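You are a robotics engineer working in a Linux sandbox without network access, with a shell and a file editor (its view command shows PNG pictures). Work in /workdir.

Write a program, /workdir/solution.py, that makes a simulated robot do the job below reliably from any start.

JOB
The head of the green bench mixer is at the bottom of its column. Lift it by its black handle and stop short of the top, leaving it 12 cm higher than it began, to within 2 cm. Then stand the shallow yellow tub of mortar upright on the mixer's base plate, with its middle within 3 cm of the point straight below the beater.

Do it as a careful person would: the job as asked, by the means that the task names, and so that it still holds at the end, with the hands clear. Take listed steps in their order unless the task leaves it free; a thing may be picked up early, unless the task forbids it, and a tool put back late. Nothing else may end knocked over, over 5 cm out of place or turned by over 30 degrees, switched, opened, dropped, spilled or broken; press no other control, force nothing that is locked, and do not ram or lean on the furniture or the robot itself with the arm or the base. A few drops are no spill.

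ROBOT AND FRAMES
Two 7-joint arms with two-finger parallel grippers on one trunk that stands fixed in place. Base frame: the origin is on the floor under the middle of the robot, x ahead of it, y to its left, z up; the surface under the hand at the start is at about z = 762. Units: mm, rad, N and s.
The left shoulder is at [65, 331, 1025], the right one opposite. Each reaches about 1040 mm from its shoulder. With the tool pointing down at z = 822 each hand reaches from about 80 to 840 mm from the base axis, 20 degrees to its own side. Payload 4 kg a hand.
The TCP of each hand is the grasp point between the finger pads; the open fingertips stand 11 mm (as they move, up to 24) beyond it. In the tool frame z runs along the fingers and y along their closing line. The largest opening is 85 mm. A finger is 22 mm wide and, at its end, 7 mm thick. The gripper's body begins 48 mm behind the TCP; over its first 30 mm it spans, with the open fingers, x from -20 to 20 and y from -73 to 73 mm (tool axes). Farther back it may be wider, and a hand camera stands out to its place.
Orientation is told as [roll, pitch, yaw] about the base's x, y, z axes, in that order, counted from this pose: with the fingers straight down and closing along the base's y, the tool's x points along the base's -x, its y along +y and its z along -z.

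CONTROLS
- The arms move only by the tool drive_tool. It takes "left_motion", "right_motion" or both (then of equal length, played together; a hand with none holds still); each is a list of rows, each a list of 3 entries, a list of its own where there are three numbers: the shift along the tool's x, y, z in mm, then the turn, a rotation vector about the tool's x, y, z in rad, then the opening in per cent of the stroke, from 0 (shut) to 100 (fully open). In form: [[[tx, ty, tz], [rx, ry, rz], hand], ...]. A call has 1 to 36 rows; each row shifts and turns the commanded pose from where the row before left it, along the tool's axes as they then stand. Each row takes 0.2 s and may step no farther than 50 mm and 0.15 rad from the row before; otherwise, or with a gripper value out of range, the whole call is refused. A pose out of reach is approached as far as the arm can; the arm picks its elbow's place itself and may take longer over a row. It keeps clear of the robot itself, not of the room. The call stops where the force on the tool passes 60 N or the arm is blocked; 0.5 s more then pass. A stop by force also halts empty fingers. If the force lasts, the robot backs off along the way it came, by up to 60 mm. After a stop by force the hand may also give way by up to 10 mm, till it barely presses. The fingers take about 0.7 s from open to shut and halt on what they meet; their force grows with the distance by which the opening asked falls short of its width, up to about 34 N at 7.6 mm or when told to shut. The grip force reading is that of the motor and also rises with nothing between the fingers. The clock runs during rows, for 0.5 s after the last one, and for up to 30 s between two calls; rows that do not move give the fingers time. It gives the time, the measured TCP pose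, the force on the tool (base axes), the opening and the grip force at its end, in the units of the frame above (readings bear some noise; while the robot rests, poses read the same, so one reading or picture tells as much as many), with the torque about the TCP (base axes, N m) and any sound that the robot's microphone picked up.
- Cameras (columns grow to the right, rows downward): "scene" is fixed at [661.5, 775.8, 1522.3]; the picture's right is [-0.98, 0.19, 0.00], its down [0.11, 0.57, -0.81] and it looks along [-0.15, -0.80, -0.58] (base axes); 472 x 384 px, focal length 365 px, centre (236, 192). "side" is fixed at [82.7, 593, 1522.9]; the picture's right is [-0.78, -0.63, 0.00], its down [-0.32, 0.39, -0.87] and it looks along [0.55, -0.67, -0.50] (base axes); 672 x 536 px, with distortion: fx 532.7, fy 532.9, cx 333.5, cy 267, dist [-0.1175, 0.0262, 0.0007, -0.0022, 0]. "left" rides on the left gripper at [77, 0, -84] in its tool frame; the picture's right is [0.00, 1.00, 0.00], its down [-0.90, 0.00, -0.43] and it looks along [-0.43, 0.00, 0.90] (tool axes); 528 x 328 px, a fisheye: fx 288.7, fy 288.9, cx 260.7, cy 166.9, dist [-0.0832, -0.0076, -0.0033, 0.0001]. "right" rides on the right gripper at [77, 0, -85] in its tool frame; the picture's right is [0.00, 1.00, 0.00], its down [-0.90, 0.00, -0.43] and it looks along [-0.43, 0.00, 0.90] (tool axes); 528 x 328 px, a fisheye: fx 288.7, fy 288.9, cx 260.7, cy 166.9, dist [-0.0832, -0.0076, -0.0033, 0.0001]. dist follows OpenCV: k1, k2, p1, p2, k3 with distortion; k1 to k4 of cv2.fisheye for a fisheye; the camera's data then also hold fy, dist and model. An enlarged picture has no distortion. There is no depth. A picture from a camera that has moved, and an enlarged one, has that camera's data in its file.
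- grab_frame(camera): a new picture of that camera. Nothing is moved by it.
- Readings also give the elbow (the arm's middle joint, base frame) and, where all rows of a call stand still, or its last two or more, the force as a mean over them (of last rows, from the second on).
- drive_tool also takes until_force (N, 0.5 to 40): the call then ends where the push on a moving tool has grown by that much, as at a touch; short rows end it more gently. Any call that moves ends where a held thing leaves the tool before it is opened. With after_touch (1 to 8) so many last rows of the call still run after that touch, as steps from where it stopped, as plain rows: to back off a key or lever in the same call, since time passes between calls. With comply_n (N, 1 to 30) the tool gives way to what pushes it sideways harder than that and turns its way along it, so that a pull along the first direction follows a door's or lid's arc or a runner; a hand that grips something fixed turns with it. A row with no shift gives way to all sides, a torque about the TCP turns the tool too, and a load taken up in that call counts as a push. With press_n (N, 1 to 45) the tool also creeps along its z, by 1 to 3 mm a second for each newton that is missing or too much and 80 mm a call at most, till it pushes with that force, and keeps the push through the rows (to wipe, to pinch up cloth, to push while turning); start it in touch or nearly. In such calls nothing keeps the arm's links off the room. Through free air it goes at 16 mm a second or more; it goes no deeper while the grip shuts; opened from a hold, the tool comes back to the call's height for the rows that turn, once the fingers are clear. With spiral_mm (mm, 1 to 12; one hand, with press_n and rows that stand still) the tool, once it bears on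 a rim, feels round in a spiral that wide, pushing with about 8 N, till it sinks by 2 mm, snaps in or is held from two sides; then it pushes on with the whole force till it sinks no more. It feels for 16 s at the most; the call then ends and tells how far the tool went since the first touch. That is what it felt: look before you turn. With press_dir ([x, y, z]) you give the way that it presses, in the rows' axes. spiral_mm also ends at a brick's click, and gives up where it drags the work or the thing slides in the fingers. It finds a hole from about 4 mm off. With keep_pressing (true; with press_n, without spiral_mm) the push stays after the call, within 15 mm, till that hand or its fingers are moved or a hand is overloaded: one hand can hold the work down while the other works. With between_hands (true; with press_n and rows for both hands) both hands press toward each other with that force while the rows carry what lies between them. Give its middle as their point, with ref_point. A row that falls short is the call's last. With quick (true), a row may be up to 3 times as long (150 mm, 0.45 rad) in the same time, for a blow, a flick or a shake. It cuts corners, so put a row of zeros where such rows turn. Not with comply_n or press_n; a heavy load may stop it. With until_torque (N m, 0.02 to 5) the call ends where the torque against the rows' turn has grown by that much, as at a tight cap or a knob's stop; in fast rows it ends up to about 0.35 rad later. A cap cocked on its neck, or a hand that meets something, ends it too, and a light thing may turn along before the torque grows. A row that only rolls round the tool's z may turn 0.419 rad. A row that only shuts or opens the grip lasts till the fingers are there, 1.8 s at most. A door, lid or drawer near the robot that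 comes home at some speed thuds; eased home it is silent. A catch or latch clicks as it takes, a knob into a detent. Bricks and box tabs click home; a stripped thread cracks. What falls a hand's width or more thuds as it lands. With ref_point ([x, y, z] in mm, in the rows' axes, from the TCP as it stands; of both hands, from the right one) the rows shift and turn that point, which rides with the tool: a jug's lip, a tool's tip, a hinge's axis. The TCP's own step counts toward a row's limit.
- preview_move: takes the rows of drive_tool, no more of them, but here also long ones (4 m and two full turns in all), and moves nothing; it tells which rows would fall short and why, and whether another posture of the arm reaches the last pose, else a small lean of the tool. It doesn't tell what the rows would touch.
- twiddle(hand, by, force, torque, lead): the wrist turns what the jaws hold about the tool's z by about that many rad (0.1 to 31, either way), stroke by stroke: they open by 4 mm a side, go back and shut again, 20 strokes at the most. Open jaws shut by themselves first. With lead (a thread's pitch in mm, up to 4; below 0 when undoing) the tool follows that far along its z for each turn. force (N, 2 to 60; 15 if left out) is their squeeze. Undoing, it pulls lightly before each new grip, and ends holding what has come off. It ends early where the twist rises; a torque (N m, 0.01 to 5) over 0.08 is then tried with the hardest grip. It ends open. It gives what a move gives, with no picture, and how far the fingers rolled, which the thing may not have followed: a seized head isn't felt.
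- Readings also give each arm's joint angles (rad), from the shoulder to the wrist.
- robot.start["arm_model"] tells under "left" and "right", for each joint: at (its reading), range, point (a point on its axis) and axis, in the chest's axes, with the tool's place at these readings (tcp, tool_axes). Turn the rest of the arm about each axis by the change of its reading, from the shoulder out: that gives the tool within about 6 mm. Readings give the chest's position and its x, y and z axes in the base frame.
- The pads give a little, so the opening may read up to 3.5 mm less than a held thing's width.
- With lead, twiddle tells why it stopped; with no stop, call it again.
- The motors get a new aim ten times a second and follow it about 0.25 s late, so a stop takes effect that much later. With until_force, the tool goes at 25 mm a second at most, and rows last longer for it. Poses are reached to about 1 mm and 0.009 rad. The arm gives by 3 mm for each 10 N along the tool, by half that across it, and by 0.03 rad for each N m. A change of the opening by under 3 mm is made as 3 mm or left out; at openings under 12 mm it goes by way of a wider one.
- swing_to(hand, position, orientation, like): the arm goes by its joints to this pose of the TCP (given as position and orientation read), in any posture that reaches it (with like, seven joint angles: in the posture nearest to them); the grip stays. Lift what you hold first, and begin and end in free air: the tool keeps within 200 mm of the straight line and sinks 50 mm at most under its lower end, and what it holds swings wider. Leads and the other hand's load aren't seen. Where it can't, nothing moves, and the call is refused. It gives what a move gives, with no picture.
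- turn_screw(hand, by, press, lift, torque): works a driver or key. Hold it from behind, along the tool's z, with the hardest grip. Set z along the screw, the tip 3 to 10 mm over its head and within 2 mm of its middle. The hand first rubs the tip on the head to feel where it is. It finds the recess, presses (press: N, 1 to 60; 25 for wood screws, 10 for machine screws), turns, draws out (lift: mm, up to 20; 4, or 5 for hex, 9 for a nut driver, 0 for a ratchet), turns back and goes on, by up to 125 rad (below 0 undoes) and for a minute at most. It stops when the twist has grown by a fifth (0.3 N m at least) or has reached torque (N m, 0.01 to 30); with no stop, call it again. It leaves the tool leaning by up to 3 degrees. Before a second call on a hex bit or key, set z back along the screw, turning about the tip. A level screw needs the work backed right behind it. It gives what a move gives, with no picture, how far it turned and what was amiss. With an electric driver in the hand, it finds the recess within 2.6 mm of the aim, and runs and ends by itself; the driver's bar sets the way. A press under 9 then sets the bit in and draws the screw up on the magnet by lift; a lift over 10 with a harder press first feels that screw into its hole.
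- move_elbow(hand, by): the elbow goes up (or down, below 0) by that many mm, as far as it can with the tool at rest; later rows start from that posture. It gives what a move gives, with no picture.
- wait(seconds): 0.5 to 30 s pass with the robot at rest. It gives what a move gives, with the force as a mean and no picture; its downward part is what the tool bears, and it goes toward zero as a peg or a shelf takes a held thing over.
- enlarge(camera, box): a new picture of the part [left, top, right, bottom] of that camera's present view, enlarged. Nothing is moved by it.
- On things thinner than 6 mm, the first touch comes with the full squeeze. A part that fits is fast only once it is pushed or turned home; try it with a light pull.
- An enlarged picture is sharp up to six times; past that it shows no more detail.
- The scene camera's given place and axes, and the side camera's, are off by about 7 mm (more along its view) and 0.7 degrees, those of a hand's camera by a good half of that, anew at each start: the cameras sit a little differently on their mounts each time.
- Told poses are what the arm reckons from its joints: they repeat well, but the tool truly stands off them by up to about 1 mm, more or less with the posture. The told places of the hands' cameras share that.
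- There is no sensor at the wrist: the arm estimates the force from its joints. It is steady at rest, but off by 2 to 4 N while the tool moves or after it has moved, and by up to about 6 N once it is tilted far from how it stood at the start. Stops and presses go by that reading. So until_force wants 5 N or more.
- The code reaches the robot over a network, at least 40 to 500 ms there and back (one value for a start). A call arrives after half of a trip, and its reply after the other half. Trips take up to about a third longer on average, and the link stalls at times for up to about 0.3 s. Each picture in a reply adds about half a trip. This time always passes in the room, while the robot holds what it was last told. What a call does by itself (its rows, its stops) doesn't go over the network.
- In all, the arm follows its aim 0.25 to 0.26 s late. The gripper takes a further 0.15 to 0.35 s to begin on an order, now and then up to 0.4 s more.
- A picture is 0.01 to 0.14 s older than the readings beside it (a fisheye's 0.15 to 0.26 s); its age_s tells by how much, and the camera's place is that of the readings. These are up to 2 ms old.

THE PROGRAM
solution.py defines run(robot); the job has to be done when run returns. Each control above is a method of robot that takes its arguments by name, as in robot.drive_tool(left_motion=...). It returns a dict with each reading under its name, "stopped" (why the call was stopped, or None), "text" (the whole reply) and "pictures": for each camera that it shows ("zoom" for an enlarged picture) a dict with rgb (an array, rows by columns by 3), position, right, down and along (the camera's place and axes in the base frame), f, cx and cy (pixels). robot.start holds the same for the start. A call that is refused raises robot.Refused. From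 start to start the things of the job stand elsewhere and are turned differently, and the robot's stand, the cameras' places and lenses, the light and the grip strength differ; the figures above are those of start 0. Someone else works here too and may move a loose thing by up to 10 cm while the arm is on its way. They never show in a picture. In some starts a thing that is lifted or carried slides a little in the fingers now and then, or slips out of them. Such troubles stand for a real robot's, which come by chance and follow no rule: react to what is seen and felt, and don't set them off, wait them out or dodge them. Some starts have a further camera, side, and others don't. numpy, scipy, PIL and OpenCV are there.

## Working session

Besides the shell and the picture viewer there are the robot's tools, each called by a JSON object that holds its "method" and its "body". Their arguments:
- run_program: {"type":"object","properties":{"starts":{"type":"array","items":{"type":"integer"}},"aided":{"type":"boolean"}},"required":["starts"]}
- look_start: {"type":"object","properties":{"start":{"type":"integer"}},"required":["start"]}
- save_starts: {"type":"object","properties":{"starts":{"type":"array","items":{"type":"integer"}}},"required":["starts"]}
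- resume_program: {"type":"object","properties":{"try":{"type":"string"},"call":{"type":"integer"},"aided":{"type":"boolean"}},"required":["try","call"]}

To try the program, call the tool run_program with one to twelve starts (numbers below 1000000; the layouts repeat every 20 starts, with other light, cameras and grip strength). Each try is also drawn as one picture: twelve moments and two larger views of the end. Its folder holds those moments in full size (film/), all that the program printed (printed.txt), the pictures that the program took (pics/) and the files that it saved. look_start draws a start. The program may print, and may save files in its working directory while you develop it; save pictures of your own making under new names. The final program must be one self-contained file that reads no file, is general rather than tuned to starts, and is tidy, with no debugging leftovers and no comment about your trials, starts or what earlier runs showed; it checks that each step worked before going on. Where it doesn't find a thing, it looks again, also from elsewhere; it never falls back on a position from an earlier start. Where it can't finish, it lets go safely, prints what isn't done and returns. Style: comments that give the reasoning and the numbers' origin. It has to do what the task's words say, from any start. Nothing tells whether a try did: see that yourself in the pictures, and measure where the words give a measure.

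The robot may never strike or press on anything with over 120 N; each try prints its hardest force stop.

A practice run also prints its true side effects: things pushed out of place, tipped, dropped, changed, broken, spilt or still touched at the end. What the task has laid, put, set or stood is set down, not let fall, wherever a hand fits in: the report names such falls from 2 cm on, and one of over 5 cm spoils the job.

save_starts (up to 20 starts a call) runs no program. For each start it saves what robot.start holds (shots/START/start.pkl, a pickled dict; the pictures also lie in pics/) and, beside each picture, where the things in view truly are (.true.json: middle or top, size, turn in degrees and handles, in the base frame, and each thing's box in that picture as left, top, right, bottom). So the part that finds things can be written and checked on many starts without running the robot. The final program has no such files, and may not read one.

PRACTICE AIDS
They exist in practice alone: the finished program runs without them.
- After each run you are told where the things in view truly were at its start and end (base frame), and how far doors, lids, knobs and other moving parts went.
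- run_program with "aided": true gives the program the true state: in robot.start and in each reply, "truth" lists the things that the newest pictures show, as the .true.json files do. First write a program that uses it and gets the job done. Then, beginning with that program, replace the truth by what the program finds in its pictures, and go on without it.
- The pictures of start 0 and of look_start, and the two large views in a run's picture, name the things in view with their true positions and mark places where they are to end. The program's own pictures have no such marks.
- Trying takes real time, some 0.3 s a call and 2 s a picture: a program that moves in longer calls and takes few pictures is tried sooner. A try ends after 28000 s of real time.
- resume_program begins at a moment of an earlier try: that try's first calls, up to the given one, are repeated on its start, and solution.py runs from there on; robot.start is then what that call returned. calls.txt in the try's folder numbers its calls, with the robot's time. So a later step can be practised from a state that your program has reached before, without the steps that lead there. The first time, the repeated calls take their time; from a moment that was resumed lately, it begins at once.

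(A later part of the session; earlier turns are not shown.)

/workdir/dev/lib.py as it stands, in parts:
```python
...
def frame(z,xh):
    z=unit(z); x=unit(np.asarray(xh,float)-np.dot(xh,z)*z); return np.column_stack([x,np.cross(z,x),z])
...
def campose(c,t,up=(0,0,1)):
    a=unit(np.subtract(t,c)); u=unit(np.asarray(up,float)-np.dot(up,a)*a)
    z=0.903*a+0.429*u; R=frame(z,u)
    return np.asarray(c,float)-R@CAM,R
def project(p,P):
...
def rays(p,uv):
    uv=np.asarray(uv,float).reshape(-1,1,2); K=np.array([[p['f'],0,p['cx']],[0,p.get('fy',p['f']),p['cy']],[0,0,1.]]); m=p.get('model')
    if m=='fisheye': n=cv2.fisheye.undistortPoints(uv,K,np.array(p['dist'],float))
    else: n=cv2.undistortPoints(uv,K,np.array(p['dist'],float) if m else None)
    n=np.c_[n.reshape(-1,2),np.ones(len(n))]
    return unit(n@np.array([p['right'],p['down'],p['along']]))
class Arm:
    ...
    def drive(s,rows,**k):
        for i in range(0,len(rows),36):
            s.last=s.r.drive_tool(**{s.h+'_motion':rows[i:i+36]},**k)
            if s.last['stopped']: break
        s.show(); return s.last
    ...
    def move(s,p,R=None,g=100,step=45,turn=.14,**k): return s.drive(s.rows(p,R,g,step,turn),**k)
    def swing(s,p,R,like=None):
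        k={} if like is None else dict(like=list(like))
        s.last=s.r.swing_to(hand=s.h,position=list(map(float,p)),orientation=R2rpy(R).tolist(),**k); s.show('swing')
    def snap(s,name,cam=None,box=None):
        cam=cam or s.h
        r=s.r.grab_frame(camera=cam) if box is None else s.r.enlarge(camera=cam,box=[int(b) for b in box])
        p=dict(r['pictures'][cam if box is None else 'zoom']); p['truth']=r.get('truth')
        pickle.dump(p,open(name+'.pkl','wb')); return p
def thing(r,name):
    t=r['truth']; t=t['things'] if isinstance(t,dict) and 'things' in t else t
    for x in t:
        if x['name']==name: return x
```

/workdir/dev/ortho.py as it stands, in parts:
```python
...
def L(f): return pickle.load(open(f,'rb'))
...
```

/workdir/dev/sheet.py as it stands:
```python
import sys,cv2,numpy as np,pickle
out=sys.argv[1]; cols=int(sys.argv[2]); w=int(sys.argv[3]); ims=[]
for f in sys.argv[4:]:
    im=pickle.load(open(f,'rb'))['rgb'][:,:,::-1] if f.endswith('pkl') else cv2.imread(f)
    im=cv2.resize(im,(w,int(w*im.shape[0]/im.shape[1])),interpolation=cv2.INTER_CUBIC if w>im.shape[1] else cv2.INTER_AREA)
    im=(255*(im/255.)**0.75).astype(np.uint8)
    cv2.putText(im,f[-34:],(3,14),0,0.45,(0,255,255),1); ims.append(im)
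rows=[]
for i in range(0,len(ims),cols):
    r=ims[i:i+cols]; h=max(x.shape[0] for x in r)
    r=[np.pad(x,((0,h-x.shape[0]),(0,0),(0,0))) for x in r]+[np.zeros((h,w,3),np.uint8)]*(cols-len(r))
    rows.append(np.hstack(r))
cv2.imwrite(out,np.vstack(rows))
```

{"method": "run_program", "body": {"starts": [0], "aided": true}}

```text
start 0: the program ran to its end; ended at 61 s after 53 calls; force stops 0; side effects: none; picture: runs/003_start0/film.png
truly, at the start (base frame, mm): mixer head middle [845.0, 221.0, 1061.0], slid to 0.0 (shut 0.0, open 170.0); mortar tub middle [650.0, 34.0, 797.0], turned -178.0 degrees; mixer's base plate top [790.0, 220.0, 784.0], turned -90.0 degrees; measuring jug middle [380.0, -180.0, 834.0], turned -70.0 degrees; patched panel middle [410.0, -447.0, 769.0], turned -90.0 degrees; skimmed sample panel middle [595.0, -200.0, 769.0], turned -90.0 degrees
truly, at the end (base frame, mm): mixer head middle [845.0, 221.0, 1181.0], slid to 120.0 (shut 0.0, open 170.0); mortar tub middle [790.0, 219.0, 819.0], turned -175.0 degrees; mixer's base plate top [790.0, 220.0, 784.0], turned -90.0 degrees; beater middle [790.0, 220.0, 1041.0], turned to 0.0 degrees (shut 0.0, open 360.0); bench scale middle [420.0, 250.0, 771.0], turned -90.0 degrees; bench scale tare button middle [334.0, 195.0, 781.0], slid to -0.0 (shut 0.0, open 2.0); mixer switch middle [883.0, 141.0, 837.0], turned to -8.0 degrees (shut -8.0, open 8.0); measuring jug middle [380.0, -180.0, 834.0], turned -70.0 degrees; mixing pail middle [400.0, 30.0, 822.0], turned -90.0 degrees; patched panel middle [410.0, -447.0, 769.0], turned -90.0 degrees; sanding drawer middle [482.0, 7.0, 633.0], slid to 0.0 (shut 0.0, open 330.0); skimmed sample panel middle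 [595.0, -200.0, 769.0], turned -90.0 degrees
truly, parts that move: mixer head slides from 0 (shut) to 170 (open) mm: 0 at the start, 0 to 120 on the way, 120 at the end; beater turns from 0 (shut) to 360 (open) degrees: 0 at the start, 0 to 0 on the way, 0 at the end; mixer switch turns from -8 (shut) to 8 (open) degrees: -8 at the start, -8 to -8 on the way, -8 at the end; bench scale tare button slides from 0 (shut) to 2 (open) mm: -0 at the start, -0 to -0 on the way, -0 at the end; dial turns from 0 (shut) to 355 (open) degrees: 0 at the start, 0 to 0 on the way, 0 at the end; sanding drawer slides from 0 (shut) to 330 (open) mm: 0 at the start, 0 to 0 on the way, 0 at the end
27, 1.792, 1.508, -1.045, -2.679] el [208.9, -36.0, 1170.0] None None
t5 [('mixer head', [845.0, 221.0, 1181.0], None, 120.0, None), ('mortar tub', [648.0, 36.0, 836.0], 4, None, [796.0, 876.0])]
 t 45.7 p [638.3, 99.1, 863.9] o [0.232, 0.515, -2.857] F [-4.0, 1.6, -4.4] T [0.06, -0.33, 0.02] gap 7.6 33.6 q [1.211, 1.204, 1.525, 1.792, 1.508, -1.045, -2.679] el [208.9, -36.0, 1170.0] None None
t6 [('mixer head', [845.0, 221.0, 1181.0], None, 120.0, None), ('mortar tub', [648.0, 36.0, 836.0], 4, None, [796.0, 876.0])]
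 t 49.2 p [678.3, 284.4, 865.2] o [0.218, 0.509, -2.855] F [-3.1, 0.6, -3.7] T [0.17, -0.26, -0.05] gap 6.8 34.2 q [0.808, 1.162, 1.494, 1.806, 1.429, -1.187, -2.274] el [337.1, 57.0, 1186.0] None None
t7 [('mixer head', [845.0, 221.0, 1181.0], None, 120.0, None), ('mortar tub', [688.0, 222.0, 834.0], 5, None, [791.0, 877.0])]
 t 51.5 p [778.1, 285.5, 862.9] o [0.218, 0.513, -2.854] F [-4.2, 3.1, -5.3] T [-0.06, -0.5, -0.1] gap 6.8 33.5 q [0.649, 1.243, 1.445, 1.428, 1.457, -1.166, -2.515] el [385.1, 97.1, 1155.0] None None
t8 [('mixer head', [845.0, 221.0, 1181.0], None, 120.0, None), ('mortar tub', [789.0, 222.0, 832.0], 5, None, [789.0, 874.0])]
 t 54.5 p [778.3, 284.1, 844.0] o [0.246, 0.513, -2.854] F [-3.9, 2.3, 4.7] T [-0.52, -0.23, -0.3] gap 7.6 33.0 q [0.635, 1.257, 1.405, 1.449, 1.408, -1.148, -2.461] el [390.0, 100.2, 1148.9] None None
t9 [('mixer head', [845.0, 221.0, 1181.0], None, 120.0, None), ('mortar tub', [791.0, 219.0, 819.0], 0, None, [784.0, 854.0])]
 t 56.6 p [778.0, 284.2, 843.9] o [0.246, 0.513, -2.852] F [-3.1, 1.6, 1.4] T [-0.14, -0.27, -0.15] gap 29.5 0.0 q [0.637, 1.255, 1.403, 1.45, 1.408, -1.147, -2.463] el [390.0, 100.2, 1148.9] None None
t10 [('mixer head', [845.0, 221.0, 1181.0], None, 120.0, None), ('mortar tub', [790.0, 219.0, 819.0], 0, None, [784.0, 853.0])]
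 t 58.5 p [741.7, 287.8, 902.6] o [0.195, 0.518, -2.864] F [-3.3, 0.7, 0.0] T [-0.13, -0.43, -0.04] gap 29.5 0.0 q [0.719, 1.154, 1.497, 1.539, 1.534, -1.189, -2.473] el [358.9, 83.1, 1189.2] None None
t11 [('mixer head', [845.0, 221.0, 1181.0], None, 120.0, None), ('mortar tub', [790.0, 219.0, 819.0], 0, None, [784.0, 853.0])]
 t 60.2 p [592.7, 288.6, 932.4] o [0.225, 0.518, -2.855] F [-3.5, 3.1, -0.6] T [-0.51, -0.51, -0.12] gap 29.5 0.1 q [0.963, 0.979, 1.669, 2.028, 1.593, -1.222, -2.178] el [271.8, 47.9, 1254.9] None None
t12 [('mixer head', [845.0, 221.0, 1181.0], None, 120.0, None), ('mortar tub', [790.0, 219.0, 819.0], 0, None, [784.0, 853.0])]
```

```bash
cd /workdir/runs/003_start0; head -36 printed.txt | cut -c1-240; python3 ../../dev/sheet.py ../../tmp/a.png 4 500 s0.pkl s1.pkl h0.pkl h1.pkl h2.pkl h3.pkl t0.pkl t1.pkl t2.pkl t5.pkl t8.pkl t12.pkl side1.pkl zs.pkl zc.pkl zs2.pkl
```

```text
 t 1.2 p [402.7, 209.4, 1252.8] o [0.002, -0.391, -0.028] F [-3.2, 3.2, 0.5] T [-0.57, -0.35, -0.08] gap 85.2 0.0 q [1.456, -0.192, 0.737, 1.389, 0.372, 1.578, 2.522] el [58.1, 406.1, 1439.1] None None
s0 [('mixer head', [845.0, 221.0, 1061.0], None, 0.0, None), ('mortar tub', [650.0, 34.0, 797.0], 0, None, [762.0, 831.0])]
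 t 4.6 p [583.2, 219.4, 1225.8] o [0.0, -0.084, -0.007] F [0.2, -0.1, 2.1] T [0.05, 0.06, 0.01] gap 85.2 0.0 q [0.288, 0.609, 0.288, 0.415, -0.178, 2.046, 3.002] el [294.0, 266.8, 1368.9] None None
s1 [('mixer head', [845.0, 221.0, 1061.0], None, 0.0, None), ('mortar tub', [650.0, 34.0, 797.0], 0, None, [762.0, 831.0])]
 t 9.8 p [600.8, 220.4, 1092.8] o [-1.019, 0.0, 1.575] F [-6.0, 1.9, 1.6] T [-0.14, -0.35, -0.16] gap 51.1 0.1 q [1.56, 0.311, 1.477, 2.129, 1.164, -0.093, 0.098] el [73.0, 196.0, 1424.1] None None
h0 [('mixer head', [845.0, 221.0, 1061.0], None, 0.0, None), ('mortar tub', [650.0, 34.0, 797.0], 0, None, [762.0, 831.0])]
 t 11.1 p [653.1, 219.9, 1061.5] o [-1.019, -0.001, 1.576] F [-7.2, 2.5, -0.7] T [-0.14, -0.79, -0.31] gap 47.2 0.1 q [1.248, 0.504, 1.293, 2.049, 1.096, -0.279, 0.073] el [136.0, 135.0, 1390.0] None None
h1 [('mixer head', [845.0, 221.0, 1061.0], None, 0.0, None), ('mortar tub', [650.0, 34.0, 797.0], 0, None, [762.0, 831.0])]
 t 14.0 p [694.8, 220.0, 1034.7] o [-1.019, -0.002, 1.567] F [-5.9, 4.0, 1.6] T [-0.32, -0.29, -0.53] gap 47.2 0.0 q [1.094, 0.646, 1.225, 1.97, 1.054, -0.396, 0.045] el [187.2, 105.0, 1357.0] None None
 t 15.7 p [694.8, 219.5, 1035.3] o [-1.026, 0.005, 1.569] F [-5.0, 3.0, 1.9] T [-0.47, -0.33, -0.56] gap 15.6 33.6 q [1.1, 0.651, 1.234, 1.974, 1.035, -0.407, 0.054] el [187.0, 103.0, 1356.1] None None
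h2 [('mixer head', [845.0, 221.0, 1061.0], None, 0.0, None), ('mortar tub', [650.0, 34.0, 797.0], 0, None, [762.0, 831.0])]
 t 17.0 p [694.7, 219.5, 1043.6] o [-1.017, 0.003, 1.572] F [-7.1, 1.0, -7.5] T [-0.34, -0.62, -0.22] gap 15.6 33.7 q [1.093, 0.607, 1.201, 1.955, 1.1, -0.351, 0.017] el [181.0, 116.9, 1366.9] None None
l10 [('mixer head', [845.0, 221.0, 1069.0], None, 8.3, None), ('mortar tub', [650.0, 34.0, 797.0], 0, None, [762.0, 831.0])]
 t 18.7 p [694.7, 219.4, 1075.3] o [-1.016, 0.0, 1.578] F [-8.5, 2.1, -8.6] T [-0.47, -0.53, 0.06] gap 15.6 33.4 q [1.07, 0.489, 1.108, 1.899, 1.374, -0.213, -0.182] el [165.1, 156.0, 1394.0] None None
l40 [('mixer head', [845.0, 221.0, 1101.0], None, 39.8, None), ('mortar tub', [650.0, 34.0, 797.0], 0, None, [762.0, 831.0])]
 t 20.8 p [694.7, 219.6, 1116.9] o [-1.019, 0.0, 1.571] F [-4.6, 2.0, -10.2] T [-0.68, -0.43, 0.22] gap 15.6 33.4 q [1.14, 0.445, 1.204, 1.833, 1.862, -0.246, -0.646] el [147.1, 164.1, 1401.8] None None
l80 [('mixer head', [845.0, 221.0, 1143.0], None, 81.4, None), ('mortar tub', [650.0, 34.0, 797.0], 0, None, [762.0, 831.0])]
 t 22.6 p [694.8, 219.6, 1155.6] o [-1.021, 0.002, 1.569] F [-4.0, 3.7, -8.6] T [-0.38, -0.36, -0.05] gap 15.6 33.9 q [1.239, 0.48, 1.401, 1.754, 2.025, -0.396, -0.838] el [134.8, 145.1, 1394.9] None None
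l120 [('mixer head', [845.0, 221.0, 1181.0], None, 120.0, None), ('mortar tub', [650.0, 34.0, 797.0], 0, None, [762.0, 831.0])]
 t 24.8 p [694.2, 218.7, 1155.4] o [-1.033, -0.005, 1.56] F [-5.1, 1.2, -0.1] T [-0.3, -0.29, -0.05] gap 47.2 0.1 q [1.236, 0.464, 1.377, 1.766, 2.007, -0.363, -0.799] el [134.0, 150.1, 1397.9] None None
 t 26.0 p [600.7, 219.0, 1213.6] o [-1.018, 0.003, 1.564] F [-5.1, 2.6, 0.2] T [-0.26, -0.38, -0.17] gap 47.2 0.1 q [1.773, 0.466, 1.991, 1.84, 2.232, -0.565, -0.997] el [34.9, 137.1, 1398.1] None None
h3 [('mixer head', [845.0, 221.0, 1181.0], None, 120.0, None), ('mortar tub', [650.0, 34.0, 797.0], 0, None, [762.0, 831.0])]
 t 29.7 p [508.8, 118.2, 1030.9] o [0.215, 0.517, -2.85] F [-2.6, 0.4, -0.3] T [-0.05, -0.34, 0.04] gap 37.9 0.1 q [1.578, 0.935, 1.974, 1.922, 1.963, -1.22, -2.819] el [72.1, -12.0, 1270.0] None None
t0 [('mixer head', [845.0, 221.0, 1181.0], None, 120.0, None), ('mortar tub', [650.0, 34.0, 797.0], 0, None, [762.0, 831.0])]
 t 31.6 p [602.1, 103.4, 878.4] o [0.22, 0.508, -2.857] F [-2.7, 3.2, 0.7] T [-0.52, -0.27, -0.13] gap 34.0 0.0 q [1.288, 1.159, 1.573, 1.885, 1.557, -1.054, -2.663] el [179.1, -40.1, 1187.0] None None
t1 [('mixer head', [845.0, 221.0, 1181.0], None, 120.0, None), ('mortar tub', [650.0, 34.0, 797.0], 0, None, [762.0, 831.0])]
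 t 35.3 p [638.4, 98.1, 819.1] o [0.222, 0.513, -2.864] F [-2.8, 2.0, 3.5] T [-0.24, -0.14, 0.01] gap 34.0 0.0 q [1.201, 1.274, 1.463, 1.812, 1.408, -1.009, -2.63] el [217.2, -43.0, 1141.1] None None
t2 [('mixer head', [845.0, 221.0, 1181.0], None, 120.0, None), ('mortar tub', [650.0, 34.0, 797.0], 0, None, [762.0, 831.0])]
 t 37.4 p [638.1, 98.0, 820.0] o [0.238, 0.511, -2.857] F [-3.7, 1.2, 2.6] T [-0.71, -0.32, -0.1] gap 8.4 33.1 q [1.196, 1.269, 1.459, 1.817, 1.398, -1.014, -2.621] el [218.0, -42.2, 1143.8] None None
t3 [('mixer head', [845.0, 221.0, 1181.0], None, 120.0, None), ('mortar tub', [650.0, 33.0, 797.0], 0, None, [762.0, 832.0])]
 t 39.2 p [638.9, 98.8, 838.7] o [0.199, 0.515, -2.864] F [-3.3, 2.4, -4.0] T [0.02, -0.17, -0.08] gap 7.2 33.8 q [1.211, 1.244, 1.489, 1.785, 1.494, -1.009, -2.691] el [212.1, -41.0, 1154.0] None None
t4 [('mixer head', [845.0, 221.0, 1181.0], None, 120.0, None), ('mortar tub', [650.0, 36.0, 809.0], 6, None, [767.0, 851.0])]
 t 41.4 p [638.3, 98.9, 864.1] o [0.232, 0.517, -2.857] F [-3.7, 2.7, -4.0] T [-0.05, -0.29, -0.07] gap 7.2 33.2 q [1.213, 1.204, 1.527, 1.792, 1.508, -1.045, -2.679] el [208.9, -36.0, 1170.0] None None
t5 [('mixer head', [845.0, 221.0, 1181.0], None, 120.0, None), ('mortar tub', [648.0, 36.0, 836.0], 4, None, [796.0, 876.0])]
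 t 45.7 p [638.3, 99.1, 863.9] o [0.232, 0.515, -2.857] F [-4.0, 1.6, -4.4] T [0.06, -0.33, 0.02] gap 7.6 33.6 q [1.211, 1.204, 1.525, 1.792, 1.508, -1.045, -2.679] el [208.9, -36.0, 1170.0] None None
t6 [('mixer head', [845.0, 221.0, 1181.0], None, 120.0, None), ('mortar tub', [648.0, 36.0, 836.0], 4, None, [796.0, 876.0])]
```

View /workdir/tmp/a.png

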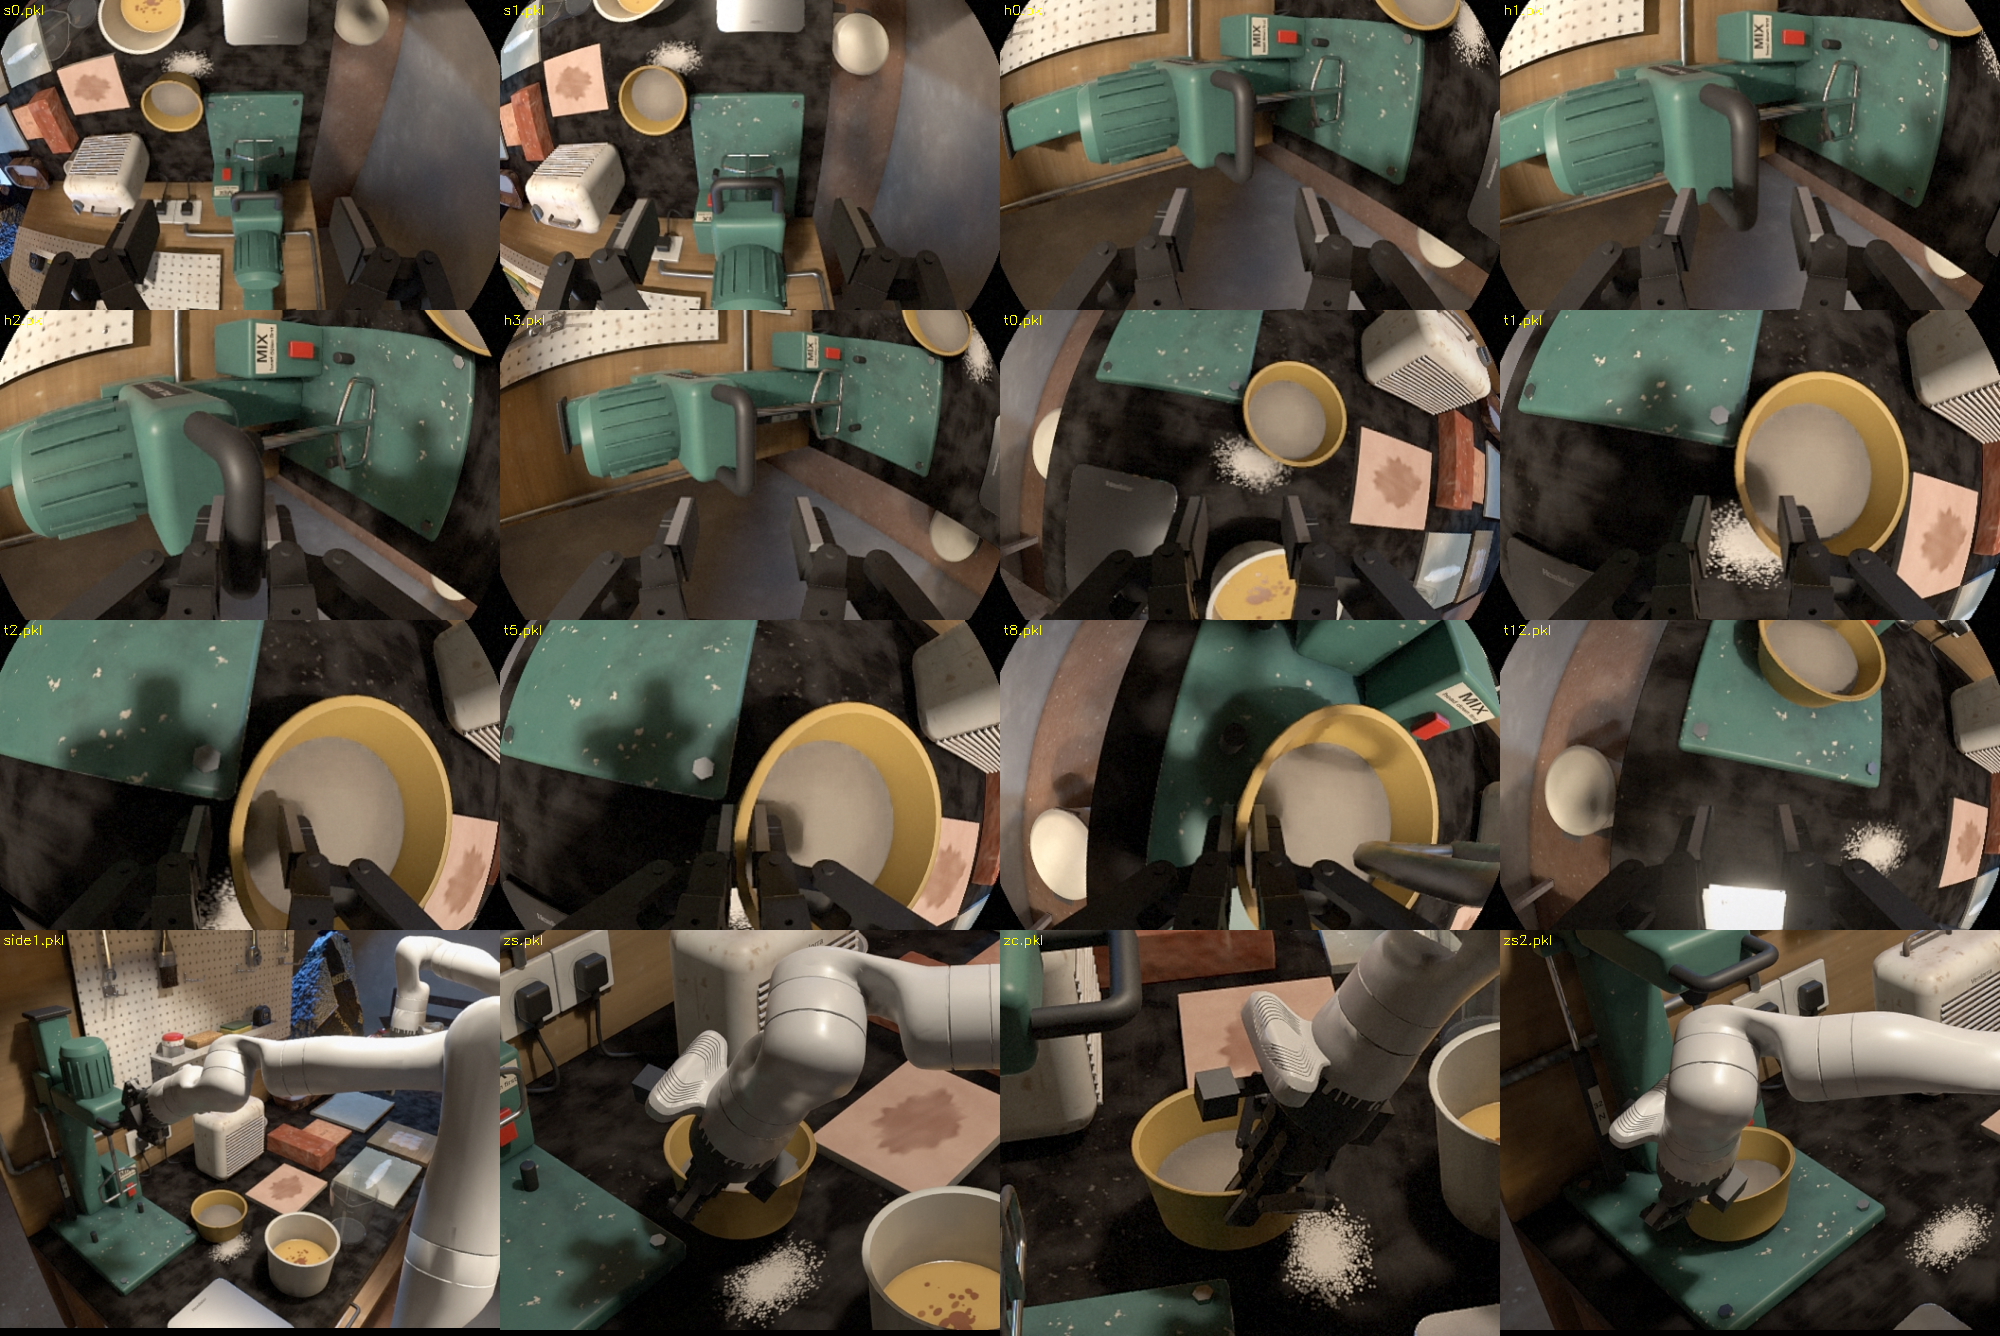

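```bash
cd /workdir; cat > dev/meas.py <<'E'
import sys; sys.path.insert(0,'dev')
from ortho import *
from scipy.optimize import least_squares
# fit mortar disc (r,z) and foot radius from the enlarged pictures
for f in ['runs/002_start0/z_tub.pkl','runs/002_start0/z_side_tub.pkl','runs/002_start0/v10.pkl']:
    p=L(f); im=cv2.GaussianBlur(p['rgb'].astype(np.float32),(0,0),.8); r,g,b=im.transpose(2,0,1)
    y=((g-b)/(g+10)>0.38)&(r>g)
    n,lab,st,_=cv2.connectedComponentsWithStats(y.astype(np.uint8)); uv=project(p,[650+68,34,831]).astype(int)
    c0=project(p,[650,34,810]); k=min([k for k in range(1,n) if st[k,4]>1500],key=lambda k:np.linalg.norm(_[k]-c0))
    cs,h=cv2.findContours((lab==k).astype(np.uint8),cv2.RETR_CCOMP,cv2.CHAIN_APPROX_NONE); cs=sorted(cs,key=len)[::-1]
    o=cs[0][:,0].astype(float); i=cs[1][:,0].astype(float)
    def pl(uv,z):
        d=rays(p,uv); return (p['position']+d*((z-p['position'][2])/d[:,2:]))[:,:2]
    top=o[o[:,1]<o[:,1].min()+0.45*np.ptp(o[:,1])]
    s=least_squares(lambda x:np.linalg.norm(pl(top,832)-x[:2],axis=1)-x[2],[650,34,71],loss='soft_l1'); c=s.x[:2]; print('rim',s.x)
    it=i[i[:,1]<i[:,1].min()+0.45*np.ptp(i[:,1])]
    s=least_squares(lambda x:np.linalg.norm(pl(it,x[0])-c,axis=1)-x[1],[790,57],loss='soft_l1'); print('mortar',s.x)
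    bt=o[o[:,1]>o[:,1].max()-0.07*np.ptp(o[:,1])]; print('foot',np.median(np.linalg.norm(pl(bt,762)-c,axis=1)))
E
python3 dev/meas.py
cat > dev/e3.py <<'E'
def tubpose(T,az,lean,depth,taper=11):
    az,lean,taper=np.radians([az,lean,taper])
    out=np.array([np.cos(az),np.sin(az),0]); up=np.array([0,0,1.]); tan=np.cross(up,out)
    w=up*np.cos(taper)+out*np.sin(taper)
    z=-(w*np.cos(lean)+tan*np.sin(lean))
    return T+out*68-w*depth, frame(z,-tan)
def run(robot):
    a=Arm(robot); b=Arm(robot,'right')
    B=np.array(thing(robot.start,"mixer's base plate")['top']); T=np.array(thing(robot.start,'mortar tub')['centre'])
    def tr(n,*k):
        p=a.snap(n,*k); print(n,[(t['name'],t['centre'],t.get('tilt'),t.get('now'),t.get('foot_top_z')) for t in p['truth'] if t['name'] in('mortar tub','mixer head')]); return p
    if b.p[1]>-300: b.move([b.p[0],-335,b.p[2]])
    a.swing(*campose([300,213,1300],[800,200,850],(0,0,-1)),like=[-0.7,0.1,-1.2,1.35,0.2,1.6,2.5]); tr('s0')
    a.move(*campose(B+[-290,0,500],B+[-70,0,150],(0,0,-1))); tr('s1')
    H=B+[-95,0,251]; z=np.array([np.cos(.6),0,-np.sin(.6)]); R=frame(z,[0,-1,0])
    a.move(H-z*90,R,60); tr('h0')
    a.move(H,R,55,step=10,until_force=12); a.drive([[[0,0,0],[0,0,0],0]]*2); p0=a.p
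    r=a.move(p0+[0,0,120],R,0,step=8)
    if r['stopped']: print(r['text'])
    a.drive([[[0,0,0],[0,0,0],55]]*2); a.move(a.p-z*90,R,60); tr('h3')
    T=np.array([T[0],T[1],831.])
    G,R=tubpose(T,110,25,8)
    a.move(G-R[:,2]*250,R,45); p=tr('t0'); T[:2]=thing(p,'mortar tub')['centre'][:2]; G,R=tubpose(T,110,25,8)
    a.move(G-R[:,2]*80,R,40); p=tr('t1'); T[:2]=thing(p,'mortar tub')['centre'][:2]; G,R=tubpose(T,110,25,8)
    a.move(G-R[:,2]*50,R,40)
    a.move(G,R,40,step=10,until_force=10)
    a.drive([[[0,0,0],[0,0,0],0]]*3)
    def lost(r):
        if r['stopped'] or r['left_finger_gap']<2:
            print(r['text']); tr('lost0'); a.drive([[[0,0,0],[0,0,0],35]]*2); a.move(a.p-R[:,2]*70,R,35); tr('lost1'); return True
    if lost(a.move(G+[0,0,45],R,0,step=5)): return
    tr('t5')
    G2,R=tubpose(B+[-80,0,69+23],110,25,8)
    if lost(a.move(G2,R,0,step=15)): return
    tr('t7')
    G2,R=tubpose(B+[0,0,69+23],110,25,8)
    if lost(a.move(G2,R,0,step=15)): return
    tr('t8')
    a.move(G2+[0,0,-23],R,0,step=3,until_force=10)
    a.drive([[[0,0,0],[0,0,0],35]]*2); a.move(a.p-R[:,2]*60,R,35,step=15);tr('t11'); a.move(a.p+[-120,0,30],R,100)
    a.move(*campose(B+[-280,60,330],B+[0,0,170]),100); tr('t12')
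E
cat dev/lib.py dev/e3.py > solution.py
```

```text
rim [650.25103304  34.64036671  71.30463121]
mortar [791.47062101  59.05220235]
foot 54.341822895075055
rim [635.67392288  33.32889793  73.0797587 ]
mortar [790.54350422  60.24306853]
foot 55.15835880397155
rim [652.27167775  34.53009485  72.43937924]
mortar [790.77921055  59.85779621]
foot 53.404108830030545
```

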